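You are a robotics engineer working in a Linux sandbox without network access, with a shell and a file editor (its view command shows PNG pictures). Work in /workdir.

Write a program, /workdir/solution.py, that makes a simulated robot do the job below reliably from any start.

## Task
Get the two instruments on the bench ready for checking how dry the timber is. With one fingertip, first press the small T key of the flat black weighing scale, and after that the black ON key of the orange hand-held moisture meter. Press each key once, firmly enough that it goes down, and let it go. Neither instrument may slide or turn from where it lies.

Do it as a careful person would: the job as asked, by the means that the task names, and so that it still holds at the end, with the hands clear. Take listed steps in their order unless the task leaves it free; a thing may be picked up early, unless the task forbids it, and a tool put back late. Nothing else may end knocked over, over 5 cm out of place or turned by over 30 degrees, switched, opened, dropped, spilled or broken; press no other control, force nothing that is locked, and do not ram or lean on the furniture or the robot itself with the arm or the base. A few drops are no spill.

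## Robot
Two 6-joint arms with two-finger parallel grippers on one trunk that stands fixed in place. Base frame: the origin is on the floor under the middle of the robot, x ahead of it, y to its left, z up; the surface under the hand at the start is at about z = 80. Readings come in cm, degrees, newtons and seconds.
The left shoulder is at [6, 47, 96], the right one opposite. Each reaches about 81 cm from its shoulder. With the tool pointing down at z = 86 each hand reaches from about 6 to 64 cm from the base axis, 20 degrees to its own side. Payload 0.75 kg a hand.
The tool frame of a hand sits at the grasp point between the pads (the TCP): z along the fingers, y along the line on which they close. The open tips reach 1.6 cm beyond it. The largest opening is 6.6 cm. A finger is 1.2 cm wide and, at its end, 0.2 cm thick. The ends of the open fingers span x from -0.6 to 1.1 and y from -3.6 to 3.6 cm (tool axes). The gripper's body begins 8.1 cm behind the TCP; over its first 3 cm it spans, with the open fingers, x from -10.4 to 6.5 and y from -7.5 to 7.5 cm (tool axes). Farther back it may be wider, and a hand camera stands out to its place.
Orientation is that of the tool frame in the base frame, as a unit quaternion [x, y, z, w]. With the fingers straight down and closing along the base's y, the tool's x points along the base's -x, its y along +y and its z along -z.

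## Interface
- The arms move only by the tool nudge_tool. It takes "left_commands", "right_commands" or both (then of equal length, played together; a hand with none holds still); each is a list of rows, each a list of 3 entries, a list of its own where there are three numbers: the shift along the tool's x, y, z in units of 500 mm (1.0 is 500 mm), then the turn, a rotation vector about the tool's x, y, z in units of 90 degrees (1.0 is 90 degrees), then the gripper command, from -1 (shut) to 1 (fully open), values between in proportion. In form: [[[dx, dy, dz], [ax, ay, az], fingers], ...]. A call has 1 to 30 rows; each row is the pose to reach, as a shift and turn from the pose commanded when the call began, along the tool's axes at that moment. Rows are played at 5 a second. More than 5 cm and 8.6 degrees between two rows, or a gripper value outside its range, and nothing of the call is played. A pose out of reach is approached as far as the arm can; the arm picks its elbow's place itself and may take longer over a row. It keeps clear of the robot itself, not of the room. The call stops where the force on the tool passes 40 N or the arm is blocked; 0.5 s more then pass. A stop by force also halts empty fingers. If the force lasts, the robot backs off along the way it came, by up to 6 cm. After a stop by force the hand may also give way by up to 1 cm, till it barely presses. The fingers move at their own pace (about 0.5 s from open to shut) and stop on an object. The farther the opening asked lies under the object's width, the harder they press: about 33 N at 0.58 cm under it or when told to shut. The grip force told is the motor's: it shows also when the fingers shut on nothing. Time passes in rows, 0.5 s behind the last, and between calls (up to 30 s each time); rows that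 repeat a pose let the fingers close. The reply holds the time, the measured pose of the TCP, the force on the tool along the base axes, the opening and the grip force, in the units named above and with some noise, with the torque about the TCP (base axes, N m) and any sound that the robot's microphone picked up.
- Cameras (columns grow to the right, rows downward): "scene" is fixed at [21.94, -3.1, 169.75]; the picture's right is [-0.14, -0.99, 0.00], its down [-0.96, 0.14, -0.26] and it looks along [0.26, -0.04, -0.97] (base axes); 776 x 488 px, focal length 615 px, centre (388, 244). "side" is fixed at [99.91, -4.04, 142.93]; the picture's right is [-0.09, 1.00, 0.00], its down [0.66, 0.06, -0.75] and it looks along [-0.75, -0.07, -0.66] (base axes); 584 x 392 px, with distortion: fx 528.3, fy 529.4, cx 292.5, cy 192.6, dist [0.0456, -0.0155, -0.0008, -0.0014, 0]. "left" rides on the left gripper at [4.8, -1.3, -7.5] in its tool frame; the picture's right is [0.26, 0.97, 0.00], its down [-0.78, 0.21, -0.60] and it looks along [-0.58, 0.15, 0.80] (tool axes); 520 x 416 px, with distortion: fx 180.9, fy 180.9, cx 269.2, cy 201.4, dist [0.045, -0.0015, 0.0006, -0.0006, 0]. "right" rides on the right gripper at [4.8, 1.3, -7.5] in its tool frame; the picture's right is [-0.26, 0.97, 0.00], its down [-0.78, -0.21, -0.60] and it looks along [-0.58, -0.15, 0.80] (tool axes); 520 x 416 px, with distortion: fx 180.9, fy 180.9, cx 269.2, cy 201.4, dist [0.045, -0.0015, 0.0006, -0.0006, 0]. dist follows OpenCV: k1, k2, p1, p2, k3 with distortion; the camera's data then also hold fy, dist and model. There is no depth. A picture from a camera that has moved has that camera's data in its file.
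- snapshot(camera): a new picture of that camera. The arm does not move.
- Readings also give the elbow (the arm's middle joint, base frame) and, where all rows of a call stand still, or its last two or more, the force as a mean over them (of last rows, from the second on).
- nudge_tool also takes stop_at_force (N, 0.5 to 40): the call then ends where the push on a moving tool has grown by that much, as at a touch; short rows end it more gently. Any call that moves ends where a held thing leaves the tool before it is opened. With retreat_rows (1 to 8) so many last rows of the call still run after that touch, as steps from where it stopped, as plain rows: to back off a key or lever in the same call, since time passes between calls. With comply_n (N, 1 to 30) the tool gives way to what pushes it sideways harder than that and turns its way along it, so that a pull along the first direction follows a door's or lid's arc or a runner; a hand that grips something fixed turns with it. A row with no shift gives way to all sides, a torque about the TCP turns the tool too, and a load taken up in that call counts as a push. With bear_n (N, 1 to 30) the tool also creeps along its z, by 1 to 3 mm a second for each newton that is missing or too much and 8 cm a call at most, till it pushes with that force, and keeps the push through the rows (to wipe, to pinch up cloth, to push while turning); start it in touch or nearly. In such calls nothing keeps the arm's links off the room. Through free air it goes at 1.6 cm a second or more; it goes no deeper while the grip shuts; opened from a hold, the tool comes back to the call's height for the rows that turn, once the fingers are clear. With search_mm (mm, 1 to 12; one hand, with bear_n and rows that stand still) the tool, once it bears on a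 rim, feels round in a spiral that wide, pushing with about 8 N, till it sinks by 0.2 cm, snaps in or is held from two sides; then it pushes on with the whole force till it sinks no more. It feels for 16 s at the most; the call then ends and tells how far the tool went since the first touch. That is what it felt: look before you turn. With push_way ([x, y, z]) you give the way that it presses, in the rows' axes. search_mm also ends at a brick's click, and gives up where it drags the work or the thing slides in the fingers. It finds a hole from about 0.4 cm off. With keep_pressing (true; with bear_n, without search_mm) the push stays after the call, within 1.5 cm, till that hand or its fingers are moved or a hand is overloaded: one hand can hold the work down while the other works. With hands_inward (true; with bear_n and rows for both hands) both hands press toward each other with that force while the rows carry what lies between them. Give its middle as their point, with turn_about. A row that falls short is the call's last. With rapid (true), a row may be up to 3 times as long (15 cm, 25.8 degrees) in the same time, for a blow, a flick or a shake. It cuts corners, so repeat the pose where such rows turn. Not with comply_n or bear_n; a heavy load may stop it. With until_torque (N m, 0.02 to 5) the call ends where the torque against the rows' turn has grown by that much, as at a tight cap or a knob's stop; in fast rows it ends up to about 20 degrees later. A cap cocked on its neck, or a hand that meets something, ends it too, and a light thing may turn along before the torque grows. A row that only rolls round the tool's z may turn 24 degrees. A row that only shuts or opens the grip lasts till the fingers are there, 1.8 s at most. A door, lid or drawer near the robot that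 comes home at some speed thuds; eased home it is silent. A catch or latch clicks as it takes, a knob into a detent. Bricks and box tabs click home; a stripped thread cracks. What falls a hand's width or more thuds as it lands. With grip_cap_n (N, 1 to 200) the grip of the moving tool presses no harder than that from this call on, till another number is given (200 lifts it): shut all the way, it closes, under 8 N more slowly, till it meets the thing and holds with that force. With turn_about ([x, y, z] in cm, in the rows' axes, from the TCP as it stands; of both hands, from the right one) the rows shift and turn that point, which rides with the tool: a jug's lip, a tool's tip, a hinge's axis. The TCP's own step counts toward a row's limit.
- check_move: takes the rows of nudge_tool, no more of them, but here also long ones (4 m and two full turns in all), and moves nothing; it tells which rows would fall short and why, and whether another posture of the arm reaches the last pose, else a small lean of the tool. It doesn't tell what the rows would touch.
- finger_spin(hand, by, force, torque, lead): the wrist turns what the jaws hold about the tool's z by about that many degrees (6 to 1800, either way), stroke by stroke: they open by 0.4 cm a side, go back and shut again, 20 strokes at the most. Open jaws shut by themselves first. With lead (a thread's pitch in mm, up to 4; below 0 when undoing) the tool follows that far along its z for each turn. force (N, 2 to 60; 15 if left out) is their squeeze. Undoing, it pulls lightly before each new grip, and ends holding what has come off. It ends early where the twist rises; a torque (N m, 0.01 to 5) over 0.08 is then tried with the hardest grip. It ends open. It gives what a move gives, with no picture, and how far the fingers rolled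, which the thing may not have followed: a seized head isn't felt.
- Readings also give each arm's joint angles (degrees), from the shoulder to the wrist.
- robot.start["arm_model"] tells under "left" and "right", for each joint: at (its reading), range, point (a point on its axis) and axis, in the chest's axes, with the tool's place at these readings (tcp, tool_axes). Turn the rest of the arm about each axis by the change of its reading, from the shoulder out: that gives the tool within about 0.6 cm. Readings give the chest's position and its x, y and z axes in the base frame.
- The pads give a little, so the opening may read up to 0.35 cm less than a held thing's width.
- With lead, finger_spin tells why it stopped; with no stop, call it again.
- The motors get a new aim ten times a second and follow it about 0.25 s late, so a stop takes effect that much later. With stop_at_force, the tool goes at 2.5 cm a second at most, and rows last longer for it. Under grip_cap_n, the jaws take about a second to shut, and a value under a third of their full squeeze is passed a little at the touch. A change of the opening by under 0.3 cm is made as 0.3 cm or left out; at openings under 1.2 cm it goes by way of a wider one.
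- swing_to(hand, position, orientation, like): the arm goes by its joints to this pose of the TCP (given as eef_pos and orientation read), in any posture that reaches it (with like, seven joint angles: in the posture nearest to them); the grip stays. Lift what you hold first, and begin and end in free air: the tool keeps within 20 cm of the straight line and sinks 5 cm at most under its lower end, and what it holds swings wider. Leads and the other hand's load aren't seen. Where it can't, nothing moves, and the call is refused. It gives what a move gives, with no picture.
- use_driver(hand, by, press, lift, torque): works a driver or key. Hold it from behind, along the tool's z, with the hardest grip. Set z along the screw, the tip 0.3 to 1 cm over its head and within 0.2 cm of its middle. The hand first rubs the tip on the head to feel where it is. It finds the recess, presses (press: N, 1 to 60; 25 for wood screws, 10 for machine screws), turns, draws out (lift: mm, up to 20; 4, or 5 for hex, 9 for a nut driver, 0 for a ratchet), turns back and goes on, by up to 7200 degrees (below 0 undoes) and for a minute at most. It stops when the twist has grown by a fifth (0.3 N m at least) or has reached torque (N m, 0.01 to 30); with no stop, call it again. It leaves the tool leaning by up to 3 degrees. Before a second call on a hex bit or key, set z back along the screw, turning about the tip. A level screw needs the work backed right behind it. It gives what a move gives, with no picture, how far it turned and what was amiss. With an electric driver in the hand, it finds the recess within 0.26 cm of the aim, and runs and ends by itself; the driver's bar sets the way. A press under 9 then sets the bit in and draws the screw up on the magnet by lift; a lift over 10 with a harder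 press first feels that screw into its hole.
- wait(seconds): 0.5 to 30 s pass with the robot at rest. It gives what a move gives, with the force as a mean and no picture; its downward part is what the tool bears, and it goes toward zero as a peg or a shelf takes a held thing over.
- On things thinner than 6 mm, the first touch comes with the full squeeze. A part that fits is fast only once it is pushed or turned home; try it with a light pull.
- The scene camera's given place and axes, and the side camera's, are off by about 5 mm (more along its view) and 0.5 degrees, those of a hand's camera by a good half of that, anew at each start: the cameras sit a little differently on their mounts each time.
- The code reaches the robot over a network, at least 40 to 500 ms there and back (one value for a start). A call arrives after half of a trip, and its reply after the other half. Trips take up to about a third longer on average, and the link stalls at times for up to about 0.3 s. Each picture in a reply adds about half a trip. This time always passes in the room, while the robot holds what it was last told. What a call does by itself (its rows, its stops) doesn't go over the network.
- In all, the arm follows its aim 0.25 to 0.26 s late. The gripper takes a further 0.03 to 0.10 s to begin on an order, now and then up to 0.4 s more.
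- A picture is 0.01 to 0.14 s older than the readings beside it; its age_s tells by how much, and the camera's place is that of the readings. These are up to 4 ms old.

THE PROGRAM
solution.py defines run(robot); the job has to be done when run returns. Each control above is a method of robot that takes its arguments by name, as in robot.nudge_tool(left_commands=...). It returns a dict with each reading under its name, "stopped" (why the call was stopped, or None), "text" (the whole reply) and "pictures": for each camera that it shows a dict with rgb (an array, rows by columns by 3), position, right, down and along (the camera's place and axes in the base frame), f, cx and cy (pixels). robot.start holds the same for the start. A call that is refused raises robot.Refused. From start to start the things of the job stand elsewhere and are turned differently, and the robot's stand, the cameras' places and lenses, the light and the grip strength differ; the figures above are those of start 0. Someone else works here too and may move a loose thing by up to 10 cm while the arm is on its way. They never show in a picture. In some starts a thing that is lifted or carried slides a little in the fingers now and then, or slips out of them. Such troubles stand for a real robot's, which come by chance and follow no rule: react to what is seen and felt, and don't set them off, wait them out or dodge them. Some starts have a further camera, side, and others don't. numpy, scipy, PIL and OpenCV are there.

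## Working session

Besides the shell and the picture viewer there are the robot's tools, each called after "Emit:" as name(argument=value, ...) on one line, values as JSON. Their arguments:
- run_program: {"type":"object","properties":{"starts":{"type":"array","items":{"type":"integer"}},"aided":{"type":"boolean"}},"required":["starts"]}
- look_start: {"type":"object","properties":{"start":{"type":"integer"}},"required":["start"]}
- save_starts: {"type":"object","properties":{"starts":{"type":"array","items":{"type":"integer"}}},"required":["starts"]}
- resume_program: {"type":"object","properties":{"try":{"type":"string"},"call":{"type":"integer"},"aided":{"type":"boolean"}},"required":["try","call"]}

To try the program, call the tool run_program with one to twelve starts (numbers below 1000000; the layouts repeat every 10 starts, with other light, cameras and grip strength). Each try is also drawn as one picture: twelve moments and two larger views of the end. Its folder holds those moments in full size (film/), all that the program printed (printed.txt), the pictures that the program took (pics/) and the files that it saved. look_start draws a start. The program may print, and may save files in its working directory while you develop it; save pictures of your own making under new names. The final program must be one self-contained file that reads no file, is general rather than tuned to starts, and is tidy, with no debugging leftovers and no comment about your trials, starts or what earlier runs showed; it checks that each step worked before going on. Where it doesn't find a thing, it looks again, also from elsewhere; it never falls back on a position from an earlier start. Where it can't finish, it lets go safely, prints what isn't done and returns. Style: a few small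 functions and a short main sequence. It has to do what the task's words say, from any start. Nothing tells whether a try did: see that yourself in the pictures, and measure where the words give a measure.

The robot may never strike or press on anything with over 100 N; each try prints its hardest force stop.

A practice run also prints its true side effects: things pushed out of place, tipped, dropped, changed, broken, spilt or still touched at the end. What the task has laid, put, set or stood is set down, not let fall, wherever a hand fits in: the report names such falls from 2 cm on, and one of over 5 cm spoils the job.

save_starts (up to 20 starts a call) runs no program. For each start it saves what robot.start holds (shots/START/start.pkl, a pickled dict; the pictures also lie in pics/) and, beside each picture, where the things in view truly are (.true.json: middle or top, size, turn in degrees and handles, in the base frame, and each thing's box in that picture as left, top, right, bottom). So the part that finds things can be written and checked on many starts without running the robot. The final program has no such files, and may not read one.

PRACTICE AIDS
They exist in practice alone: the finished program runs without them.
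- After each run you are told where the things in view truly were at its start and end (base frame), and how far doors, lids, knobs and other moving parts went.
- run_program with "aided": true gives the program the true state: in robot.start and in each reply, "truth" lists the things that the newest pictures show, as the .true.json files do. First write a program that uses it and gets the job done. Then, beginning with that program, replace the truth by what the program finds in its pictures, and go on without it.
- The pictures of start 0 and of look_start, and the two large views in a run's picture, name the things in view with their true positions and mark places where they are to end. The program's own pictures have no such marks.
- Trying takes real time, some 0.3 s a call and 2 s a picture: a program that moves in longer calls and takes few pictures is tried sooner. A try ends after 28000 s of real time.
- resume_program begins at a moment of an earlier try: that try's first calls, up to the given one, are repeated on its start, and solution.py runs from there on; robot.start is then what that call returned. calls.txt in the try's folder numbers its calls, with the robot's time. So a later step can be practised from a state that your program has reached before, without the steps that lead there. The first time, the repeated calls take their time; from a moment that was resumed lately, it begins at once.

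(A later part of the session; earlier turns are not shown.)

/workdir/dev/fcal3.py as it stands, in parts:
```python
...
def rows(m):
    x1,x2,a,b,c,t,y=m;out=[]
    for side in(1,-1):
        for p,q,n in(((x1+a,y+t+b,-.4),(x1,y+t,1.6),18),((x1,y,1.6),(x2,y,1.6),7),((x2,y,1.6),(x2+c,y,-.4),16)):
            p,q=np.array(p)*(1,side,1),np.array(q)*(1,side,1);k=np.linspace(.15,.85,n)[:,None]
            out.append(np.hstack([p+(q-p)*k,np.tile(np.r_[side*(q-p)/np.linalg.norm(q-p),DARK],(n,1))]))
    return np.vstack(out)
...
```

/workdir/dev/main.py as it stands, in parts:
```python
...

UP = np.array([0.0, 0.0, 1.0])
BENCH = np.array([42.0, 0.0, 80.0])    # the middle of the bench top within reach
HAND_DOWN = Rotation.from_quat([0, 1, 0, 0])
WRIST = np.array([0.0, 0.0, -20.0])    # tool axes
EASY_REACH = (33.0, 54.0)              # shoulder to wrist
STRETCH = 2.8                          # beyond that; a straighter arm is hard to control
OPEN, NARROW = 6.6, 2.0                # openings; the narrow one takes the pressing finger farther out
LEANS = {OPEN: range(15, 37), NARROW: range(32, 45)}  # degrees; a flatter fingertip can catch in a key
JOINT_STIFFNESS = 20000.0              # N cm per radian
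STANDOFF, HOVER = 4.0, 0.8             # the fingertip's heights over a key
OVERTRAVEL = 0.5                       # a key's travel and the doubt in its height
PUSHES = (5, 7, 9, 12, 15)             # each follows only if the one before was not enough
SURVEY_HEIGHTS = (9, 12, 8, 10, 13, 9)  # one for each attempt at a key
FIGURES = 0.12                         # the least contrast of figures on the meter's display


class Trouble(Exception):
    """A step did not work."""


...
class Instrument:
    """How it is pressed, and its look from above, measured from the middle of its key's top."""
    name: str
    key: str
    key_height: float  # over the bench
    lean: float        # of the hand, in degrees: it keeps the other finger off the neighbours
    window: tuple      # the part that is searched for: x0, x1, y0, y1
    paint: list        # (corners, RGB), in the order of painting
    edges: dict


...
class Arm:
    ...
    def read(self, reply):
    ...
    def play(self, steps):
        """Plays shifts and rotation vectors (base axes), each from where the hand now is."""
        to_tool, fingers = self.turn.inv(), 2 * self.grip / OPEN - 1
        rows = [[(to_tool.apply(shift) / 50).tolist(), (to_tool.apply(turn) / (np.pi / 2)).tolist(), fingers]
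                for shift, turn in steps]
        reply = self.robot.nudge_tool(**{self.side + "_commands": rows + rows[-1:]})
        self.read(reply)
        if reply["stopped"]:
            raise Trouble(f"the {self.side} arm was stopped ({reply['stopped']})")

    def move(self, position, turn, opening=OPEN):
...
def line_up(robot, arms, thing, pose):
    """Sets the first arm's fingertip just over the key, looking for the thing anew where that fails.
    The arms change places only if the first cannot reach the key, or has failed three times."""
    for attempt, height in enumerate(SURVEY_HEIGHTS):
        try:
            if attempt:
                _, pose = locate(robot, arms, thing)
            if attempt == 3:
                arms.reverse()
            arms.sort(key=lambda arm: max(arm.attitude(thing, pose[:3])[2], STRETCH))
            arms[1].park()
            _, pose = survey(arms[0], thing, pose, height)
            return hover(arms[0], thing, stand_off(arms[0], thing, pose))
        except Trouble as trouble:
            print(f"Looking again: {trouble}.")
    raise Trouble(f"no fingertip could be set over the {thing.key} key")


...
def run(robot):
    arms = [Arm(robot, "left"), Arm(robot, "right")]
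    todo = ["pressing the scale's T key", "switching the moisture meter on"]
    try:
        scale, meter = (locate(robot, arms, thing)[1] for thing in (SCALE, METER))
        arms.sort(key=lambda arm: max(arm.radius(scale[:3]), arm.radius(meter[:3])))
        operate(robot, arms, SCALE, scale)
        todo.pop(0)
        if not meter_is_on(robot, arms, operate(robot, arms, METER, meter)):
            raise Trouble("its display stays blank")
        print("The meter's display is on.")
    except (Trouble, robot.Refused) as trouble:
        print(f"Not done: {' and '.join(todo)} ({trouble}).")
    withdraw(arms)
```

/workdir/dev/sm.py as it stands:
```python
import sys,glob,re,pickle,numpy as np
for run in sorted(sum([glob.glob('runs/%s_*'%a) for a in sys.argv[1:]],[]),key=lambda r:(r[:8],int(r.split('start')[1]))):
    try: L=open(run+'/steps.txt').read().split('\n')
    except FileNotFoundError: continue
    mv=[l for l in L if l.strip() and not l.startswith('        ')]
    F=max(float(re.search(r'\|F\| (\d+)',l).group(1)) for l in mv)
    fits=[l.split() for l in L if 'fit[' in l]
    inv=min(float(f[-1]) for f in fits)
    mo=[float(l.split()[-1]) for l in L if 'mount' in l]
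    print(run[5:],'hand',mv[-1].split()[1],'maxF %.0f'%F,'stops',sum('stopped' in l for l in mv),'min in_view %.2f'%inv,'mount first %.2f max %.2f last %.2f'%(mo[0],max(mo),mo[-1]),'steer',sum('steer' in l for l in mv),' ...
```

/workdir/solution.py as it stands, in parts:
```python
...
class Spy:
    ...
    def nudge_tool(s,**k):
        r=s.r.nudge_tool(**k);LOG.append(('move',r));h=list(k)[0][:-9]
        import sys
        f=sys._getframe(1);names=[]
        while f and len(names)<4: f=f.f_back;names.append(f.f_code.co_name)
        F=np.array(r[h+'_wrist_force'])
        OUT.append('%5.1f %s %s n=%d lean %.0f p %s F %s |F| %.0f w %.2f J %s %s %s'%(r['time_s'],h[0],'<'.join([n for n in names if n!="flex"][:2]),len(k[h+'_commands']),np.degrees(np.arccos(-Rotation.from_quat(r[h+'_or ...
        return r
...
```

```bash
cd /workdir && python dev/sm.py 017 | cut -c1-190; for r in runs/017_*; do echo $r $(grep -c click $r/steps.txt); done; grep -A1 "swing<press" runs/017_start133/steps.txt | grep -v mount | grep -v '^--' | sed -E 's/ J \[[^]]*\]//; s/ F \[[^]]*\]//' | cut -c1-150; grep fit runs/017_start136/steps.txt | cut -c8-150 | head -16
```

```text
017_start131 hand r maxF 28 stops 0 min in_view 0.00 mount first 0.97 max 1.00 last 0.97 steer 4 contrast ['0.644'] aims 1.86 0.35 0.08 0.06 1.27 0.32 0.19 0.17
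017_start133 hand r maxF 26 stops 0 min in_view 0.97 mount first 1.00 max 1.00 last 1.00 steer 13 contrast ['0.616'] aims 1.28 0.32 0.24 0.25 0.15 0.14 1.38 0.36 0.28 0.09 0.12 1.30 0.28 0.1
017_start135 hand l maxF 20 stops 0 min in_view 0.98 mount first 1.00 max 1.00 last 1.00 steer 2 contrast ['0.479'] aims 1.11 0.08 0.23 1.25 0.12 0.06
017_start136 hand r maxF 25 stops 0 min in_view 0.95 mount first 0.70 max 1.00 last 1.00 steer 5 contrast ['0.826'] aims 1.25 0.34 0.26 0.09 0.24 1.42 0.31 0.05 0.14
017_start137 hand r maxF 28 stops 0 min in_view 0.06 mount first 1.00 max 1.00 last 1.00 steer 2 contrast ['0.974'] aims 0.87 0.14 0.16 1.24 0.08 0.09
017_start138 hand l maxF 36 stops 0 min in_view 0.00 mount first 0.82 max 1.00 last 1.00 steer 6 contrast ['0.780'] aims 1.09 0.10 0.24 1.20 0.21 0.21 0.22 0.34 0.17 0.20
runs/017_start131 2
runs/017_start133 2
runs/017_start135 2
runs/017_start136 2
runs/017_start137 2
runs/017_start138 2
 30.4 r swing<press n=5 lean 16 p [ 31.85 -16.54  84.19] |F| 19 w 6.55  [(-0.0, [28.0, -16.6]), (-0.0, [37.7, 4.1])]
 33.1 r swing<press n=8 lean 19 p [ 32.19 -16.19  86.24] |F| 11 w 6.59  [(-0.0, [28.0, -16.6]), (-0.0, [37.7, 4.1])]
 35.7 r swing<rise n=9 lean 31 p [ 33.   -15.32  94.86] |F| 9 w 6.59  [(-0.0, [28.0, -16.6]), (-0.0, [37.7, 4.1])]
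 51.4 r swing<press n=6 lean 16 p [ 29.78 -14.76  84.2 ] |F| 18 w 6.51 click [(0.2, [28.0, -16.6]), (-0.0, [37.7, 4.1])]
 53.7 r swing<press n=8 lean 18 p [ 30.16 -14.42  86.28] |F| 8 w 6.59  [(-0.0, [28.0, -16.6]), (-0.0, [37.7, 4.1])]
 56.2 r swing<rise n=9 lean 30 p [ 30.7  -13.48  94.79] |F| 8 w 6.59  [(-0.0, [28.0, -16.6]), (-0.0, [37.7, 4.1])]
 88.0 r swing<press n=6 lean 21 p [44.66  1.45 83.79] |F| 5 w 6.59  [(-0.0, [28.0, -16.6]), (-0.0, [37.7, 4.1])]
 91.0 r swing<press n=9 lean 22 p [44.81  1.69 86.  ] |F| 17 w 6.59  [(-0.0, [28.0, -16.6]), (-0.0, [37.7, 4.1])]
 94.1 r swing<rise n=12 lean 32 p [45.29  2.3  96.92] |F| 20 w 6.59  [(-0.0, [28.0, -16.6]), (-0.0, [37.7, 4.1])]
108.7 r swing<press n=7 lean 22 p [39.21  5.95 84.89] |F| 26 w 6.59 click [(-0.0, [28.0, -16.6]), (0.15, [37.7, 4.1])]
111.6 r swing<press n=11 lean 25 p [39.46  6.43 87.49] |F| 18 w 6.59  [(-0.0, [28.0, -16.6]), (-0.0, [37.7, 4.1])]
114.5 r swing<rise n=11 lean 33 p [39.66  6.81 96.93] |F| 11 w 6.59  [(-0.0, [28.0, -16.6]), (-0.0, [37.7, 4.1])]
 fit[4] T pose [ 51.86 -23.3   81.55] yaw -0.2 tilt [0.2 0.6] d [-0.02  0.13 -0.55] tip-key  1.00 1.00 0.76 1.00
 fit[6] ON pose [35.22  3.02 82.41] yaw 55.0 tilt [0.5 0.6] d [-0.15  0.28  0.01] tip-key  1.00 1.00 0.58 1.00
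 fit[10] T pose [ 51.6  -23.69  82.07] yaw -3.5 tilt [2.3 0.8] d [-0.13 -0.72  0.52] tip-key [-8.31 -4.73  9.13] 1.00 1.00 0.38 0.95
 fit[13] T pose [ 51.4  -23.29  82.08] yaw -3.4 tilt [2.4 0.7] d [-1.7  -0.8   0.01] tip-key [-1.96 -2.17  6.02] 1.00 1.00 0.29 0.98
 fit[16] T pose [ 51.3  -23.12  82.05] yaw -3.6 tilt [2.6 0.8] d [-0.1   0.17 -0.03] tip-key [ 1.31 -0.75  3.99] 1.00 0.64 0.22 1.00
 fit[19] T pose [ 51.24 -23.11  82.05] yaw -3.6 tilt [2.6 1.1] d [-0.07  0.01 -0.01] tip-key [1.16 0.31 4.14] 1.00 0.69 0.20 0.99
 fit[22] T pose [ 51.22 -23.12  82.04] yaw -3.6 tilt [2.5 1. ] d [-0.02 -0.01 -0.  ] tip-key [1.06 0.56 4.14] 1.00 0.69 0.21 1.00
 fit[25] T pose [ 51.24 -23.16  82.06] yaw -3.6 tilt [2.5 1.1] d [ 0.02 -0.04  0.02] tip-key [0.81 0.47 3.76] 1.00 0.70 0.22 1.00
 fit[28] T pose [ 51.24 -23.16  82.1 ] yaw -3.5 tilt [2.4 0.8] d [-0.   -0.01  0.04] tip-key [0.1  0.33 0.96] 0.04 0.71 0.23 1.00
 fit[33] T pose [ 51.13 -23.15  82.02] yaw -3.1 tilt [3.  0.9] d [-0.11  0.01 -0.08] tip-key [ 1.51  0.86 10.97] 1.00 0.66 0.32 1.00
 fit[36] ON pose [34.7   3.28 82.54] yaw 50.7 tilt [1.  1.2] d [ 0.31 -0.26  0.13] tip-key [ 1.37 -3.69 10.3 ] 1.00 1.00 1.00 1.00
 fit[39] ON pose [34.55  3.28 82.47] yaw 51.0 tilt [1.5 1.9] d [-1.65 -1.2  -0.08] tip-key [ 2.24 -1.19  6.8 ] 1.00 1.00 0.92 0.97
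 fit[42] ON pose [34.39  3.32 82.45] yaw 50.8 tilt [1.2 1.7] d [-0.17  0.04 -0.02] tip-key [1.83 0.36 4.68] 1.00 1.00 0.50 1.00
 fit[45] ON pose [34.3   3.27 82.51] yaw 50.8 tilt [1.  1.6] d [-0.09 -0.05  0.06] tip-key [0.61 0.9  4.03] 1.00 1.00 0.32 1.00
 fit[48] ON pose [34.3   3.24 82.53] yaw 50.8 tilt [1.1 1.4] d [ 0.   -0.02  0.03] tip-key [0.4  0.62 3.55] 0.92 1.00 0.28 1.00
 fit[51] ON pose [34.33  3.25 82.51] yaw 50.6 tilt [1.  1.2] d [ 0.03  0.01 -0.03] tip-key [-0.06  0.13  0.74] 0.58 1.00 0.18 1.00
```

```bash
cd /workdir && python - <<'EOF'
s=open('dev/main.py').read()
def rep(a,b):
    global s
    assert s.count(a)==1,(s.count(a),a)
    s=s.replace(a,b)
rep('''        reply = self.robot.nudge_tool(**{self.side + "_commands": rows + rows[-1:]})
''','''        try:
            reply = self.robot.nudge_tool(**{self.side + "_commands": rows + rows[-1:]})
        except self.robot.Refused as refusal:
            raise Trouble(f"a move of the {self.side} arm was refused ({refusal})") from refusal
''')
rep("except (Trouble, robot.Refused) as trouble:","except Trouble as trouble:")
a=s.index('UP = np.array');b=s.index('class Trouble')
s=s[:a]+'''UP = np.array([0.0, 0.0, 1.0])
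BENCH = np.array([42.0, 0.0, 80.0])     # the middle of the bench top within reach
HAND_DOWN = Rotation.from_quat([0, 1, 0, 0])
WRIST = np.array([0.0, 0.0, -20.0])     # tool axes
EASY_REACH = (33.0, 54.0)               # from shoulder to wrist
STRETCH = 2.8                           # beyond easy reach; a straighter arm is hard to control
JOINT_STIFFNESS = 20000.0               # N cm per radian
OPEN, NARROW = 6.6, 2.0                 # openings; the narrow one takes the pressing finger farther out
LEANS = {OPEN: range(15, 37),           # the hand's lean at each opening, in degrees;
         NARROW: range(32, 45)}         # a flatter fingertip can catch in a key
SURVEY_HEIGHTS = (9, 12, 8, 10, 13, 9)  # one for each attempt at a key
STANDOFF, HOVER = 4.0, 0.8              # the fingertip's heights over a key
OVERTRAVEL = 0.5                        # a key's travel and the doubt in its height
PUSHES = (5, 7, 9, 12, 15)              # each follows only if the one before was not enough
FIGURES = 0.12                          # the least contrast of figures on the meter's display


'''+s[b:]
rep('''    lean: float        # of the hand, in degrees: it keeps the other finger off the neighbours''','''    lean: float        # the hand's best lean, which keeps the other finger off things nearby''')
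open('dev/main.py','w').write(s)
EOF
awk 'length>120{print FILENAME": "FNR}' dev/main.py; python -m pyflakes dev/main.py 2>/dev/null; sed -n '1,8p' dev/main.py; sed -n '/^# -* the arms/,$p' dev/main.py; wc -l dev/main.py; cp dev/main.py solution.py
```

```text
"""Presses the scale's T key, then the moisture meter's ON key, with one fingertip.

The fixed cameras give rough places. The hand camera then fits each instrument's outline, key and
display and steers the tip of one open finger over the key. The press and its release turn the
shoulder alone, so that the other joints' friction cannot drag the instrument; the key's click tells
that it went down. The same finger presses both keys, unless its arm cannot get to the second.
Lengths are in cm, forces in N.
"""
# ---------------------------------------------------------------- the arms


def carried(picture, turn, shift):
    """The picture with its camera's data turned, then shifted."""
    axes = {name: turn.apply(picture[name]) for name in ("right", "down", "along")}
    return {**picture, **axes, "position": turn.apply(picture["position"]) + shift}


def shares(rows):
    """Even shares of a move, about that many, up to what one call takes."""
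    count = min(28, 1 + int(rows))
    return np.arange(1, count + 1) / count


class Arm:
    """One arm; it leans its hand outward and presses with the finger nearer to the shoulder."""

    def __init__(self, robot, side):
        start = robot.start
        self.robot, self.side, self.sign = robot, side, 1 if side == "right" else -1
        self.shoulder = start["chest position"] + np.dot(start["arm_model"][side]["point"][1], start["chest axes"])
        self.grip, self.clicked = OPEN, False
        self.read(start)
        self.camera = carried(start["pictures"][side], self.turn.inv(), -self.turn.inv().apply(self.position))
        self.offset, self.trust = np.zeros(3), 0.0

    def fingertip(self, opening):
        """The middle of the pressing finger's end (tool axes)."""
        return np.array([0.32, -self.sign * (opening / 2 + 0.23), 1.6])

    def read(self, reply):
        self.position = np.array(reply[self.side + "_eef_pos"])
        self.turn = Rotation.from_quat(reply[self.side + "_orientation"])
        self.opening = reply[self.side + "_grip_width"]
        self.tip = self.position + self.turn.apply(self.fingertip(self.opening))
        self.elbow = np.array(reply[self.side + "_elbow"])
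        self.hinge = np.cross(UP, self.outward(self.position + self.turn.apply(WRIST)))  # of shoulder and elbow
        self.listen(reply)

    def listen(self, reply):
        self.clicked |= "click" in str(reply.get("heard"))

    def look(self):
        """A picture from the hand, which knows where the fingers are in it."""
        reply = self.robot.snapshot(camera=self.side)
        self.listen(reply)
        picture = reply["pictures"][self.side]
        if self.opening > OPEN - 0.1:
            self.calibrate(picture)
        camera = carried(self.camera, Rotation.identity(), self.offset)
        fingers = [[in_picture(camera, part) for part in finger_outline(side, self.opening)] for side in (1, -1)]
        return dict(picture, position=picture["position"] + self.turn.apply(self.offset), tip=self.tip, fingers=fingers)

    def calibrate(self, picture):
        """Finds where the camera sits from the brightest of all its pictures, in which only the fingers stay dark."""
        self.camera["rgb"] = np.maximum(self.camera["rgb"], picture["rgb"])
        offset, trust = mount_error(self.camera)
        if trust > self.trust:
            self.offset, self.trust = offset, trust

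    def play(self, steps):
        """Plays shifts and rotation vectors (base axes), each from where the hand now is."""
        to_tool, fingers = self.turn.inv(), 2 * self.grip / OPEN - 1
        rows = [[(to_tool.apply(shift) / 50).tolist(), (to_tool.apply(turn) / (np.pi / 2)).tolist(), fingers]
                for shift, turn in steps]
        try:
            reply = self.robot.nudge_tool(**{self.side + "_commands": rows + rows[-1:]})
        except self.robot.Refused as refusal:
            raise Trouble(f"a move of the {self.side} arm was refused ({refusal})") from refusal
        self.read(reply)
        if reply["stopped"]:
            raise Trouble(f"the {self.side} arm was stopped ({reply['stopped']})")

    def move(self, position, turn, opening=OPEN):
        self.grip = opening
        shift, rotation = position - self.position, (turn * self.turn.inv()).as_rotvec()
        rows = max(np.linalg.norm(shift) / 3, np.degrees(np.linalg.norm(rotation)) / 6)
        self.play([(shift * share, rotation * share) for share in shares(rows)])

    def radius(self, point):
        return np.linalg.norm((point - self.shoulder)[:2])

    def outward(self, point):
        return np.r_[(point - self.shoulder)[:2], 0] / self.radius(point)

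    def arc(self, point, drop):
        """Where a turn of the shoulder that lowers the point by drop takes it."""
        return self.shoulder + Rotation.from_rotvec(self.hinge * drop / self.radius(point)).apply(point - self.shoulder)

    def flex(self, slew, dip, bend, rows):
        """Turns the arm's base, its shoulder and its elbow by these angles; the wrist stays as it is."""
        steps = []
        for share in shares(rows):
            fore = Rotation.from_rotvec(self.hinge * bend * share)
            upper = Rotation.from_rotvec(UP * slew * share) * Rotation.from_rotvec(self.hinge * dip * share)
            lever = upper.apply(self.elbow - self.shoulder + fore.apply(self.position - self.elbow))
            steps.append((self.shoulder + lever - self.position, (upper * fore).as_rotvec()))
        self.play(steps)

    def swing(self, drop, step, load=0.0):
        """Lowers the fingertip by drop (or lifts it) with the shoulder; the elbow braces for the load."""
        bend = load * (self.radius(self.tip) - self.radius(self.elbow)) / JOINT_STIFFNESS
        self.flex(0, drop / self.radius(self.tip), bend, abs(drop) / step)

    def steer(self, key):
        """Moves the fingertip onto the key's arc. The shoulder stays: reversed, it would let the hand sag."""
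        have, want = np.linalg.norm(self.tip - self.shoulder), np.linalg.norm(key - self.shoulder)
        gain = np.cross(self.hinge, self.tip - self.elbow) @ (self.tip - self.shoulder) / have
        self.flex(np.cross(self.outward(self.tip), self.outward(key))[2], 0, (want - have) / gain, 2)

    def rise(self):
        """Swings the fingertip up until it is well over the things on the bench."""
        for _ in range(4):
            lacking = BENCH[2] + 8 - self.tip[2]
            if lacking > 0:
                with suppress(Trouble):
                    self.swing(-lacking - 2 - 20 * self.give(), 1.0)

    def park(self):
        """Lifts the hand and takes it to the side, out of the fixed cameras' way."""
        home = self.shoulder + (24, 2 * self.sign, 10)
        for _ in range(3):
            if np.linalg.norm(self.position - home) > 4:
                self.rise()
                with suppress(Trouble):
                    self.move(home, HAND_DOWN)

    def give(self):
        """How far the command must lie under the fingertip for each newton of push."""
        return self.radius(self.tip) ** 2 / JOINT_STIFFNESS

    def attitude(self, thing, key):
        """The hand's orientation and opening for a key, and how far they take the arm out of easy reach."""
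        out = self.outward(key)
        options = []
        for opening, leans in LEANS.items():
            for lean in sorted(leans, key=lambda lean: abs(lean - thing.lean)):
                sin, cos = np.sin(np.radians(lean)), np.cos(np.radians(lean))
                along, across = out * sin - UP * cos, self.sign * (out * cos + UP * sin)
                turn = Rotation.from_matrix(np.column_stack([np.cross(across, along), across, along]))
                reach = np.linalg.norm(key + turn.apply(WRIST - self.fingertip(opening)) - self.shoulder)
                options.append((turn, opening, abs(reach - np.clip(reach, *EASY_REACH))))
        return min(options, key=lambda option: option[2])


# ---------------------------------------------------------------- the job


def withdraw(arms):
    for arm in arms:
        arm.park()


def views(robot, arms):
    """Pictures of the bench, from one camera and place after another."""
    withdraw(arms)
    for x, y in ((32, 14), (42, 18), (22, 18)):
        for camera in ("scene", "side"):
            if camera in robot.start["pictures"]:
                yield robot.snapshot(camera=camera)["pictures"][camera]
        for arm in arms:
            arm.move(np.array([x, -arm.sign * y, BENCH[2] + 24]), HAND_DOWN)
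            picture = arm.look()
            arm.park()
            yield picture


def locate(robot, arms, thing):
    """The first picture of the bench that shows the thing, and its rough pose."""
    for picture in views(robot, arms):
        pose = recognise(picture, thing, BENCH + thing.key_height * UP, 32)
        if pose is not None:
            return picture, pose
    raise Trouble(f"the {thing.name} is not to be seen")


def survey(arm, thing, pose, height):
    """A picture from close by, with the thing's key and display clear of the fingers, and its pose."""
    if arm.trust < 0.9:
        arm.look()  # one more ground for the fingertips to stand against
    turn = arm.attitude(thing, pose[:3])[0]
    middle = pose[:3] + np.mean(thing.window[:2]) * np.array([np.cos(pose[3]), np.sin(pose[3]), 0])
    arm.move(middle + height * (UP - 0.7 * arm.outward(middle)) - turn.apply(arm.fingertip(OPEN) + (2, 0, 0)), turn)
    picture = arm.look()
    pose = recognise(picture, thing, pose[:3], 10)
    if pose is None:
        raise Trouble(f"the {thing.name} is not where it was seen")
    return picture, pose


def follow(picture, thing, pose, slack=0.0):
    """The thing's pose in a new picture from the hand."""
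    pose, agreed = fit_pose(picture, thing, pose, CLOSE, slack)
    if agreed["in_view"] < 0.5:
        raise Trouble(f"the {thing.name} is no longer where it was")
    return pose


def aim_error(arm, key):
    """How far from the key's middle the fingertip would come down."""
    return np.linalg.norm((arm.arc(arm.tip, arm.tip[2] - key[2]) - key)[:2])


def stand_off(arm, thing, pose):
    """Brings the fingertip over the key, but aside enough to leave it in view."""
    turn, opening, stretch = arm.attitude(thing, pose[:3])
    if stretch > STRETCH + 1:
        raise Trouble(f"the {thing.key} key is out of the {arm.side} arm's reach")
    for share in (0.55, 1):
        goal = arm.arc(pose[:3], -STANDOFF) - turn.apply((1.2, 0, 0))
        arm.move(arm.tip + share * (goal - arm.tip) - turn.apply(arm.fingertip(opening)), turn, opening)
        pose = follow(arm.look(), thing, pose, slack=1.2)
    return pose


def hover(arm, thing, pose):
    """Steers the fingertip onto the arc that leads to the key, and down it to just over the key."""
    if arm.trust < 0.6:
        raise Trouble("the hand's camera cannot make out the fingertips")
    for _ in range(16):
        height, error = arm.tip[2] - pose[2], aim_error(arm, pose[:3])
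        beyond = np.linalg.norm(arm.tip - arm.shoulder) - np.linalg.norm(pose[:3] - arm.shoulder)
        if error < (0.2 if height > 2 else 0.35):
            if height < HOVER + 0.3:
                return pose
            arm.swing(height - HOVER, 0.5)
        elif height > 1.5 + 2.5 * max(beyond, 0):  # drawing in with the elbow lowers the fingertip
            arm.steer(pose[:3])
        else:
            arm.swing(-3, 1.0)
        pose = follow(arm.look(), thing, pose)
    raise Trouble(f"the fingertip could not be set over the {thing.key} key")


def line_up(robot, arms, thing, pose):
    """Sets the first arm's fingertip just over the key, looking for the thing anew where that fails.
    The arms change places only if the first cannot reach the key, or has failed three times."""
    for attempt, height in enumerate(SURVEY_HEIGHTS):
        try:
            if attempt:
                _, pose = locate(robot, arms, thing)
            if attempt == 3:
                arms.reverse()
            arms.sort(key=lambda arm: max(arm.attitude(thing, pose[:3])[2], STRETCH))
            arms[1].park()
            _, pose = survey(arms[0], thing, pose, height)
            return hover(arms[0], thing, stand_off(arms[0], thing, pose))
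        except Trouble as trouble:
            print(f"Looking again: {trouble}.")
    raise Trouble(f"no fingertip could be set over the {thing.key} key")


def on_key(arm, thing, pose):
    """Whether the hand's camera sees the fingertip on the key."""
    now, agreed = fit_pose(arm.look(), thing, pose, CLOSE)
    return agreed["in_view"] > 0.5 and np.linalg.norm(arm.tip - now[:3]) < 0.8


def press(arm, thing, pose):
    """Swings down onto the key until it clicks, and back off it; tells if it was pressed."""
    height, asked, felt = arm.tip[2], 0.0, 0.0
    gap = height - pose[2] + OVERTRAVEL
    for push in PUSHES:
        drop = gap + (push - felt) * arm.give()
        arm.swing(drop, 0.4, push - felt)
        asked, gap = asked + drop, 0.0
        felt = (asked - (height - arm.tip[2])) / arm.give()
        if (arm.clicked and felt > 0.8 * PUSHES[0]) or not on_key(arm, thing, pose):
            break
    arm.swing(-(felt + 15) * arm.give() - 2, 0.6, -felt)
    return arm.clicked or felt > 0.9 * PUSHES[-1]


def lies_still(arm, thing, pose):
    """Whether the hand's camera sees the thing where it lay."""
    now, agreed = fit_pose(arm.look(), thing, pose, CLOSE, slack=1.2)
    return agreed["in_view"] > 0.5 and np.linalg.norm((now - pose)[:2]) < 0.6 and abs(now[3] - pose[3]) < 0.06


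def operate(robot, arms, thing, pose):
    """Presses the thing's key and lets it go, trying again only after a miss; gives the thing's pose."""
    for arm in arms:
        arm.clicked = False
    for _ in range(3):
        pose = line_up(robot, arms, thing, pose)
        pressed = any(arm.clicked for arm in arms)
        with suppress(Trouble):
            pressed = pressed or press(arms[0], thing, pose)
        arms[0].rise()
        if pressed or arms[0].clicked:
            stayed = lies_still(arms[0], thing, pose)
            print(f"Pressed the {thing.key} key; the {thing.name} {'lies as it lay' if stayed else 'has moved'}.")
            return pose
    raise Trouble(f"the {thing.key} key did not take the press")


def meter_is_on(robot, arms, pose):
    """Whether the meter's display shows figures; glare may hide them, so it takes several views to say no."""
    for height in SURVEY_HEIGHTS[:2]:
        with suppress(Trouble):
            if figure_contrast(*survey(arms[0], METER, pose, height)) > FIGURES:
                return True
    return figure_contrast(*locate(robot, arms, METER)) > FIGURES


def run(robot):
    arms = [Arm(robot, "left"), Arm(robot, "right")]
    todo = ["pressing the scale's T key", "switching the moisture meter on"]
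    try:
        scale, meter = (locate(robot, arms, thing)[1] for thing in (SCALE, METER))
        arms.sort(key=lambda arm: max(arm.radius(scale[:3]), arm.radius(meter[:3])))
        operate(robot, arms, SCALE, scale)
        todo.pop(0)
        if not meter_is_on(robot, arms, operate(robot, arms, METER, meter)):
            raise Trouble("its display stays blank")
        print("The meter's display is on.")
    except Trouble as trouble:
        print(f"Not done: {' and '.join(todo)} ({trouble}).")
    withdraw(arms)
596 dev/main.py
```

Emit:
run_program(starts=[5210,7341,9462,11583,13604,25725,37846,49967,61088,73199])

```text
start 5210: the program ran to its end; ended at 62 s after 48 calls; force stops 0; side effects: none; picture: runs/018_start5210/film.png
truly, at the start (base frame, cm): kitchen scale tare button middle [56.5, -23.6, 81.9], slid to -0.0 (shut 0.0, open 0.2); meter power button middle [46.0, 8.2, 82.3], slid to -0.0 (shut 0.0, open 0.2); kitchen scale middle [51.0, -15.0, 80.9], turned 0.0 degrees; moisture meter middle [44.0, 4.6, 81.1], turned -119.0 degrees; paint brush middle [56.5, -34.0, 80.7], turned -88.0 degrees; wax tin lid middle [64.0, -38.0, 83.2], turned -90.0 degrees; wax tin middle [64.0, -38.0, 81.7], turned -90.0 degrees; medium sanding block middle [67.9, 10.0, 81.3], turned -5.0 degrees; fine sanding block middle [68.3, 1.5, 81.3], turned -1.0 degrees; coarse sanding block middle [67.5, 18.5, 81.3], turned -3.0 degrees; oak bowl middle [73.0, -22.0, 82.9], turned -90.0 degrees
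truly, at the end (base frame, cm): kitchen scale tare button middle [56.5, -23.6, 81.9], slid to -0.0 (shut 0.0, open 0.2); meter power button middle [46.1, 8.2, 82.3], slid to -0.0 (shut 0.0, open 0.2); kitchen scale middle [51.0, -15.0, 80.9], turned 0.0 degrees; moisture meter middle [44.1, 4.6, 81.1], turned -119.0 degrees; paint brush middle [56.5, -34.0, 80.7], turned -88.0 degrees; wax tin lid middle [64.0, -38.0, 83.2], turned -90.0 degrees; parting tool middle [58.2, 67.0, 81.7], turned 89.0 degrees; wax tin middle [64.0, -38.0, 81.7], turned -90.0 degrees; bowl gouge middle [65.8, 54.0, 81.7], turned 91.0 degrees
truly, parts that move: kitchen scale tare button slides from 0 (shut) to 2 (open) mm: -0 at the start, -0 to 2 on the way, -0 at the end; meter power button slides from 0 (shut) to 2 (open) mm: -0 at the start, -0 to 1.5 on the way, -0 at the end; grinder switch turns from 0 (shut) to 44 (open) degrees: -0 at the start, -0 to -0 on the way, -0 at the end
Pressed the T key; the scale lies as it lay.
Pressed the ON key; the moisture meter lies as it lay.
The meter's display is on.

start 7341: the program ran to its end; ended at 55 s after 42 calls; force stops 0; side effects: none; picture: runs/018_start7341/film.png
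truly, at the start (base frame, cm): kitchen scale tare button middle [51.5, -18.6, 81.9], slid to -0.0 (shut 0.0, open 0.2); meter power button middle [34.8, 6.5, 82.3], slid to -0.0 (shut 0.0, open 0.2); kitchen scale middle [46.0, -10.0, 80.9], turned 0.0 degrees; moisture meter middle [35.4, 10.6, 81.1], turned 82.0 degrees; paint brush middle [51.5, -29.0, 80.7], turned -88.0 degrees; wax tin lid middle [59.0, -33.0, 83.2], turned -90.0 degrees; wax tin middle [59.0, -33.0, 81.7], turned -90.0 degrees; medium sanding block middle [62.9, 15.0, 81.3], turned -5.0 degrees; fine sanding block middle [63.3, 6.5, 81.3], turned -1.0 degrees; coarse sanding block middle [62.5, 23.5, 81.3], turned -3.0 degrees; oak bowl middle [68.0, -17.0, 82.9], turned -90.0 degrees; felt wax block middle [70.0, -32.5, 81.1]; wax stick middle [71.5, 23.0, 81.0], turned -82.0 degrees; felt buffer middle [73.5, 11.0, 82.4], turned -90.0 degrees
truly, at the end (base frame, cm): kitchen scale tare button middle [51.5, -18.6, 81.9], slid to -0.0 (shut 0.0, open 0.2); meter power button middle [34.8, 6.5, 82.3], slid to -0.0 (shut 0.0, open 0.2); kitchen scale middle [46.0, -10.0, 80.9], turned 0.0 degrees; moisture meter middle [35.4, 10.6, 81.1], turned 82.0 degrees; paint brush middle [51.5, -29.0, 80.7], turned -88.0 degrees; wax tin lid middle [59.0, -33.0, 83.2], turned -90.0 degrees; wax tin middle [59.0, -33.0, 81.7], turned -90.0 degrees; bowl gouge middle [60.9, 59.0, 81.7], turned 91.0 degrees; parting tool middle [53.2, 72.0, 81.7], turned 89.0 degrees
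truly, parts that move: kitchen scale tare button slides from 0 (shut) to 2 (open) mm: -0 at the start, -0 to 2 on the way, -0 at the end; meter power button slides from 0 (shut) to 2 (open) mm: -0 at the start, -0 to 1.5 on the way, -0 at the end
Pressed the T key; the scale lies as it lay.
Pressed the ON key; the moisture meter lies as it lay.
The meter's display is on.

start 9462: the program ran to its end; ended at 58 s after 40 calls; force stops 0; side effects: none; picture: runs/018_start9462/film.png
truly, at the start (base frame, cm): kitchen scale tare button middle [23.2, -16.0, 81.9], slid to -0.0 (shut 0.0, open 0.2); meter power button middle [43.4, 9.5, 82.3], slid to -0.0 (shut 0.0, open 0.2); kitchen scale middle [33.2, -13.8, 80.9], turned -110.0 degrees; moisture meter middle [47.4, 10.4, 81.1], turned 13.0 degrees; paint brush middle [51.5, -34.0, 80.7], turned -88.0 degrees; medium sanding block middle [62.9, 10.0, 81.3], turned -5.0 degrees; fine sanding block middle [63.3, 1.5, 81.3], turned -1.0 degrees; coarse sanding block middle [62.5, 18.5, 81.3], turned -3.0 degrees; wax tin lid middle [59.0, -38.0, 83.2], turned -90.0 degrees; wax tin middle [59.0, -38.0, 81.7], turned -90.0 degrees; oak bowl middle [68.0, -22.0, 82.9], turned -90.0 degrees; wax stick middle [71.5, 18.0, 81.0], turned -82.0 degrees; felt buffer middle [73.5, 6.0, 82.4], turned -90.0 degrees
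truly, at the end (base frame, cm): kitchen scale tare button middle [23.2, -16.0, 81.9], slid to -0.0 (shut 0.0, open 0.2); meter power button middle [43.3, 9.5, 82.3], slid to -0.0 (shut 0.0, open 0.2); kitchen scale middle [33.2, -13.8, 80.9], turned -110.0 degrees; moisture meter middle [47.4, 10.4, 81.1], turned 12.0 degrees; paint brush middle [51.5, -34.0, 80.7], turned -88.0 degrees; wax tin lid middle [59.0, -38.0, 83.2], turned -90.0 degrees; wax tin middle [59.0, -38.0, 81.7], turned -90.0 degrees; parting tool middle [53.1, 67.0, 81.7], turned 89.0 degrees; bowl gouge middle [60.8, 54.0, 81.7], turned 91.0 degrees
truly, parts that move: kitchen scale tare button slides from 0 (shut) to 2 (open) mm: -0 at the start, -0 to 2 on the way, -0 at the end; meter power button slides from 0 (shut) to 2 (open) mm: -0 at the start, -0 to 1.5 on the way, -0 at the end; tailstock lock lever turns from 0 (shut) to 80 (open) degrees: -0 at the start, -0 to -0 on the way, -0 at the end
Pressed the T key; the scale lies as it lay.
Pressed the ON key; the moisture meter lies as it lay.
The meter's display is on.

start 11583: the program ran to its end; ended at 58 s after 40 calls; force stops 0; side effects: none; picture: runs/018_start11583/film.png
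truly, at the start (base frame, cm): kitchen scale tare button middle [28.0, -16.6, 81.9], slid to -0.0 (shut 0.0, open 0.2); meter power button middle [37.7, 4.1, 82.3], slid to -0.0 (shut 0.0, open 0.2); kitchen scale middle [36.5, -10.9, 80.9], turned -89.0 degrees; moisture meter middle [35.2, 7.5, 81.1], turned 126.0 degrees; fine sanding block middle [63.3, 6.5, 81.3], turned -1.0 degrees; medium sanding block middle [62.9, 15.0, 81.3], turned -5.0 degrees; coarse sanding block middle [62.5, 23.5, 81.3], turned -3.0 degrees; paint brush middle [51.5, -29.0, 80.7], turned -88.0 degrees; wax tin lid middle [59.0, -33.0, 83.2], turned -90.0 degrees; felt buffer middle [73.5, 11.0, 82.4], turned -90.0 degrees; oak bowl middle [68.0, -17.0, 82.9], turned -90.0 degrees; wax tin middle [59.0, -33.0, 81.7], turned -90.0 degrees
truly, at the end (base frame, cm): kitchen scale tare button middle [28.0, -16.6, 81.9], slid to -0.0 (shut 0.0, open 0.2); meter power button middle [37.6, 4.1, 82.3], slid to -0.0 (shut 0.0, open 0.2); kitchen scale middle [36.5, -10.9, 80.9], turned -89.0 degrees; moisture meter middle [35.2, 7.5, 81.1], turned 126.0 degrees; paint brush middle [51.5, -29.0, 80.7], turned -88.0 degrees; wax tin lid middle [59.0, -33.0, 83.2], turned -90.0 degrees; wax tin middle [59.0, -33.0, 81.7], turned -90.0 degrees; bowl gouge middle [60.9, 59.0, 81.7], turned 91.0 degrees; parting tool middle [53.2, 72.0, 81.7], turned 89.0 degrees
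truly, parts that move: kitchen scale tare button slides from 0 (shut) to 2 (open) mm: -0 at the start, -0 to 2 on the way, -0 at the end; meter power button slides from 0 (shut) to 2 (open) mm: -0 at the start, -0 to 1.5 on the way, -0 at the end
Pressed the T key; the scale lies as it lay.
Pressed the ON key; the moisture meter lies as it lay.
The meter's display is on.

start 13604: the program ran to its end; ended at 51 s after 38 calls; force stops 0; side effects: none; picture: runs/018_start13604/film.png
truly, at the start (base frame, cm): kitchen scale tare button middle [40.2, -10.8, 81.9], slid to -0.0 (shut 0.0, open 0.2); meter power button middle [42.0, 19.8, 82.3], slid to -0.0 (shut 0.0, open 0.2); kitchen scale middle [32.1, -17.1, 80.9], turned 95.0 degrees; moisture meter middle [42.4, 15.6, 81.1], turned -85.0 degrees; coarse sanding block middle [62.5, 18.5, 81.3], turned -3.0 degrees; medium sanding block middle [62.9, 10.0, 81.3], turned -5.0 degrees; fine sanding block middle [63.3, 1.5, 81.3], turned -1.0 degrees; paint brush middle [51.5, -34.0, 80.7], turned -88.0 degrees
truly, at the end (base frame, cm): kitchen scale tare button middle [40.2, -10.8, 81.9], slid to -0.0 (shut 0.0, open 0.2); meter power button middle [42.0, 19.8, 82.3], slid to -0.0 (shut 0.0, open 0.2); kitchen scale middle [32.1, -17.1, 80.9], turned 95.0 degrees; moisture meter middle [42.4, 15.6, 81.1], turned -85.0 degrees; paint brush middle [51.5, -34.0, 80.7], turned -88.0 degrees; wax tin lid middle [59.0, -38.0, 83.2], turned -90.0 degrees; wax tin middle [59.0, -38.0, 81.7], turned -90.0 degrees; parting tool middle [53.2, 67.0, 81.7], turned 89.0 degrees; bowl gouge middle [60.8, 54.0, 81.7], turned 91.0 degrees
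truly, parts that move: kitchen scale tare button slides from 0 (shut) to 2 (open) mm: -0 at the start, -0 to 2 on the way, -0 at the end; meter power button slides from 0 (shut) to 2 (open) mm: -0 at the start, -0 to 1.5 on the way, -0 at the end; tailstock lock lever turns from 0 (shut) to 80 (open) degrees: -0 at the start, -0 to -0 on the way, -0 at the end
Pressed the T key; the scale lies as it lay.
Pressed the ON key; the moisture meter lies as it lay.
The meter's display is on.

start 25725: the program ran to its end; ended at 60 s after 36 calls; force stops 0; side effects: none; picture: runs/018_start25725/film.png
truly, at the start (base frame, cm): kitchen scale tare button middle [33.7, -3.8, 81.9], slid to -0.0 (shut 0.0, open 0.2); meter power button middle [38.3, 15.3, 82.3], slid to -0.0 (shut 0.0, open 0.2); kitchen scale middle [43.8, -2.4, 80.9], turned -115.0 degrees; moisture meter middle [37.0, 19.2, 81.1], turned 109.0 degrees; coarse sanding block middle [62.5, 23.5, 81.3], turned -3.0 degrees; medium sanding block middle [62.9, 15.0, 81.3], turned -5.0 degrees; paint brush middle [51.5, -29.0, 80.7], turned -88.0 degrees; wax stick middle [71.5, 23.0, 81.0], turned -82.0 degrees; fine sanding block middle [63.3, 6.5, 81.3], turned -1.0 degrees; pencil middle [76.0, 35.0, 80.4], turned 86.0 degrees; oak bowl middle [68.0, -17.0, 82.9], turned -90.0 degrees; bowl gouge middle [60.8, 59.0, 81.7], turned 91.0 degrees; wax tin lid middle [59.0, -33.0, 83.2], turned -90.0 degrees; wax tin middle [59.0, -33.0, 81.7], turned -90.0 degrees; felt buffer middle [73.5, 11.0, 82.4], turned -90.0 degrees; tailstock lock lever middle [85.7, 32.3, 102.9], turned to -0.0 degrees (shut 0.0, open 80.0)
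truly, at the end (base frame, cm): kitchen scale tare button middle [33.7, -3.8, 81.9], slid to -0.0 (shut 0.0, open 0.2); meter power button middle [38.3, 15.3, 82.3], slid to -0.0 (shut 0.0, open 0.2); kitchen scale middle [43.8, -2.4, 80.9], turned -115.0 degrees; moisture meter middle [36.9, 19.3, 81.1], turned 109.0 degrees; paint brush middle [51.5, -29.0, 80.7], turned -88.0 degrees; wax tin lid middle [59.0, -33.0, 83.2], turned -90.0 degrees; wax tin middle [59.0, -33.0, 81.7], turned -90.0 degrees; bowl gouge middle [60.8, 59.0, 81.7], turned 91.0 degrees; parting tool middle [53.1, 72.0, 81.7], turned 89.0 degrees
truly, parts that move: kitchen scale tare button slides from 0 (shut) to 2 (open) mm: -0 at the start, -0 to 2 on the way, -0 at the end; meter power button slides from 0 (shut) to 2 (open) mm: -0 at the start, -0 to 1.5 on the way, -0 at the end; tailstock lock lever turns from 0 (shut) to 80 (open) degrees: -0 at the start, -0 to -0 on the way, -0 at the end
Pressed the T key; the scale lies as it lay.
Pressed the ON key; the moisture meter lies as it lay.
The meter's display is on.

start 37846: the program ran to its end; ended at 57 s after 48 calls; force stops 0; side effects: none; picture: runs/018_start37846/film.png
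truly, at the start (base frame, cm): kitchen scale tare button middle [51.5, -23.6, 81.9], slid to -0.0 (shut 0.0, open 0.2); meter power button middle [34.8, 2.9, 82.3], slid to -0.0 (shut 0.0, open 0.2); kitchen scale middle [46.0, -15.0, 80.9], turned 0.0 degrees; moisture meter middle [37.1, 6.3, 81.1], turned 55.0 degrees; paint brush middle [51.5, -34.0, 80.7], turned -88.0 degrees; wax tin lid middle [59.0, -38.0, 83.2], turned -90.0 degrees; fine sanding block middle [63.3, 1.5, 81.3], turned -1.0 degrees; medium sanding block middle [62.9, 10.0, 81.3], turned -5.0 degrees; wax tin middle [59.0, -38.0, 81.7], turned -90.0 degrees; coarse sanding block middle [62.5, 18.5, 81.3], turned -3.0 degrees; oak bowl middle [68.0, -22.0, 82.9], turned -90.0 degrees; felt wax block middle [70.0, -37.5, 81.1]; felt buffer middle [73.5, 6.0, 82.4], turned -90.0 degrees; wax stick middle [71.5, 18.0, 81.0], turned -82.0 degrees
truly, at the end (base frame, cm): kitchen scale tare button middle [51.5, -23.6, 81.9], slid to -0.0 (shut 0.0, open 0.2); meter power button middle [34.8, 2.9, 82.3], slid to -0.0 (shut 0.0, open 0.2); kitchen scale middle [46.0, -15.0, 80.9], turned 0.0 degrees; moisture meter middle [37.1, 6.3, 81.1], turned 55.0 degrees; paint brush middle [51.5, -34.0, 80.7], turned -88.0 degrees; wax tin lid middle [59.0, -38.0, 83.2], turned -90.0 degrees; parting tool middle [53.1, 67.0, 81.7], turned 89.0 degrees; wax tin middle [59.0, -38.0, 81.7], turned -90.0 degrees; bowl gouge middle [60.8, 54.0, 81.7], turned 91.0 degrees
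truly, parts that move: kitchen scale tare button slides from 0 (shut) to 2 (open) mm: -0 at the start, -0 to 2 on the way, -0 at the end; meter power button slides from 0 (shut) to 2 (open) mm: -0 at the start, -0 to 1.5 on the way, -0 at the end
Pressed the T key; the scale lies as it lay.
Pressed the ON key; the moisture meter lies as it lay.
The meter's display is on.

start 49967: the program ran to its end; ended at 65 s after 36 calls; force stops 0; side effects: none; picture: runs/018_start49967/film.png
truly, at the start (base frame, cm): kitchen scale tare button middle [51.1, -8.9, 81.9], slid to -0.0 (shut 0.0, open 0.2); meter power button middle [37.3, 2.6, 82.3], slid to -0.0 (shut 0.0, open 0.2); kitchen scale middle [42.8, -14.8, 80.9], turned 93.0 degrees; moisture meter middle [41.4, 2.3, 81.1], turned -4.0 degrees; paint brush middle [51.5, -34.0, 80.7], turned -88.0 degrees; wax tin lid middle [59.0, -38.0, 83.2], turned -90.0 degrees; wax tin middle [59.0, -38.0, 81.7], turned -90.0 degrees; oak bowl middle [68.0, -22.0, 82.9], turned -90.0 degrees; coarse sanding block middle [62.5, 18.5, 81.3], turned -3.0 degrees; medium sanding block middle [62.9, 10.0, 81.3], turned -5.0 degrees; fine sanding block middle [63.3, 1.5, 81.3], turned -1.0 degrees; felt wax block middle [70.0, -37.5, 81.1]
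truly, at the end (base frame, cm): kitchen scale tare button middle [51.1, -8.9, 81.9], slid to -0.0 (shut 0.0, open 0.2); meter power button middle [37.3, 2.6, 82.3], slid to -0.0 (shut 0.0, open 0.2); kitchen scale middle [42.8, -14.8, 80.9], turned 93.0 degrees; moisture meter middle [41.5, 2.3, 81.1], turned -3.0 degrees; paint brush middle [51.5, -34.0, 80.7], turned -88.0 degrees; wax tin lid middle [59.0, -38.0, 83.2], turned -90.0 degrees; parting tool middle [53.2, 67.0, 81.7], turned 89.0 degrees; wax tin middle [59.0, -38.0, 81.7], turned -90.0 degrees; bowl gouge middle [60.8, 54.0, 81.7], turned 91.0 degrees
truly, parts that move: kitchen scale tare button slides from 0 (shut) to 2 (open) mm: -0 at the start, -0 to 2 on the way, -0 at the end; meter power button slides from 0 (shut) to 2 (open) mm: -0 at the start, -0 to 1.5 on the way, -0 at the end
Pressed the T key; the scale lies as it lay.
Pressed the ON key; the moisture meter lies as it lay.
The meter's display is on.

start 61088: the program ran to its end; ended at 56 s after 40 calls; force stops 0; side effects: none; picture: runs/018_start61088/film.png
truly, at the start (base frame, cm): kitchen scale tare button middle [35.7, -16.2, 81.9], slid to -0.0 (shut 0.0, open 0.2); meter power button middle [34.0, 18.2, 82.3], slid to -0.0 (shut 0.0, open 0.2); kitchen scale middle [32.9, -6.4, 80.9], turned -17.0 degrees; moisture meter middle [35.4, 22.1, 81.1], turned 71.0 degrees; paint brush middle [51.5, -24.0, 80.7], turned -88.0 degrees; wax tin lid middle [59.0, -28.0, 83.2], turned -90.0 degrees; wax tin middle [59.0, -28.0, 81.7], turned -90.0 degrees; oak bowl middle [68.0, -12.0, 82.9], turned -90.0 degrees; medium sanding block middle [62.9, 20.0, 81.3], turned -5.0 degrees; fine sanding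 block middle [63.3, 11.5, 81.3], turned -1.0 degrees; coarse sanding block middle [62.5, 28.5, 81.3], turned -3.0 degrees; felt wax block middle [70.0, -27.5, 81.1]
truly, at the end (base frame, cm): kitchen scale tare button middle [35.7, -16.2, 81.9], slid to -0.0 (shut 0.0, open 0.2); meter power button middle [34.0, 18.2, 82.3], slid to -0.0 (shut 0.0, open 0.2); kitchen scale middle [32.9, -6.4, 80.9], turned -17.0 degrees; moisture meter middle [35.4, 22.1, 81.1], turned 71.0 degrees; paint brush middle [51.5, -24.0, 80.7], turned -88.0 degrees; wax tin lid middle [59.0, -28.0, 83.2], turned -90.0 degrees; wax tin middle [59.0, -28.0, 81.7], turned -90.0 degrees; bowl gouge middle [60.8, 64.0, 81.7], turned 91.0 degrees; coarse sanding block middle [62.5, 28.5, 81.3], turned -3.0 degrees; parting tool middle [53.1, 77.0, 81.7], turned 89.0 degrees
truly, parts that move: kitchen scale tare button slides from 0 (shut) to 2 (open) mm: -0 at the start, -0 to 2 on the way, -0 at the end; meter power button slides from 0 (shut) to 2 (open) mm: -0 at the start, -0 to 1.5 on the way, -0 at the end
Pressed the T key; the scale lies as it lay.
Pressed the ON key; the moisture meter lies as it lay.
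The meter's display is on.

start 73199: the program ran to its end; ended at 54 s after 40 calls; force stops 0; side effects: none; picture: runs/018_start73199/film.png
truly, at the start (base frame, cm): kitchen scale tare button middle [51.5, -23.6, 81.9], slid to -0.0 (shut 0.0, open 0.2); meter power button middle [38.3, 11.6, 82.3], slid to -0.0 (shut 0.0, open 0.2); kitchen scale middle [46.0, -15.0, 80.9], turned 0.0 degrees; moisture meter middle [34.3, 10.6, 81.1], turned -165.0 degrees; paint brush middle [51.5, -34.0, 80.7], turned -88.0 degrees; wax tin lid middle [59.0, -38.0, 83.2], turned -90.0 degrees; wax tin middle [59.0, -38.0, 81.7], turned -90.0 degrees; oak bowl middle [68.0, -22.0, 82.9], turned -90.0 degrees; medium sanding block middle [62.9, 10.0, 81.3], turned -5.0 degrees; coarse sanding block middle [62.5, 18.5, 81.3], turned -3.0 degrees; fine sanding block middle [63.3, 1.5, 81.3], turned -1.0 degrees; felt wax block middle [70.0, -37.5, 81.1]; wax stick middle [71.5, 18.0, 81.0], turned -82.0 degrees; felt buffer middle [73.5, 6.0, 82.4], turned -90.0 degrees
truly, at the end (base frame, cm): kitchen scale tare button middle [51.5, -23.6, 81.9], slid to -0.0 (shut 0.0, open 0.2); meter power button middle [38.3, 11.6, 82.3], slid to -0.0 (shut 0.0, open 0.2); kitchen scale middle [46.0, -15.0, 80.9], turned 0.0 degrees; moisture meter middle [34.3, 10.6, 81.1], turned -165.0 degrees; paint brush middle [51.5, -34.0, 80.7], turned -88.0 degrees; wax tin lid middle [59.0, -38.0, 83.2], turned -90.0 degrees; parting tool middle [53.2, 67.0, 81.7], turned 89.0 degrees; wax tin middle [59.0, -38.0, 81.7], turned -90.0 degrees; bowl gouge middle [60.8, 54.0, 81.7], turned 91.0 degrees; skew scraper middle [66.8, 57.0, 81.8], turned 88.0 degrees
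truly, parts that move: kitchen scale tare button slides from 0 (shut) to 2 (open) mm: -0 at the start, -0 to 2 on the way, -0 at the end; meter power button slides from 0 (shut) to 2 (open) mm: -0 at the start, -0 to 1.5 on the way, -0 at the end
Pressed the T key; the scale lies as it lay.
Pressed the ON key; the moisture meter lies as it lay.
The meter's display is on.
```

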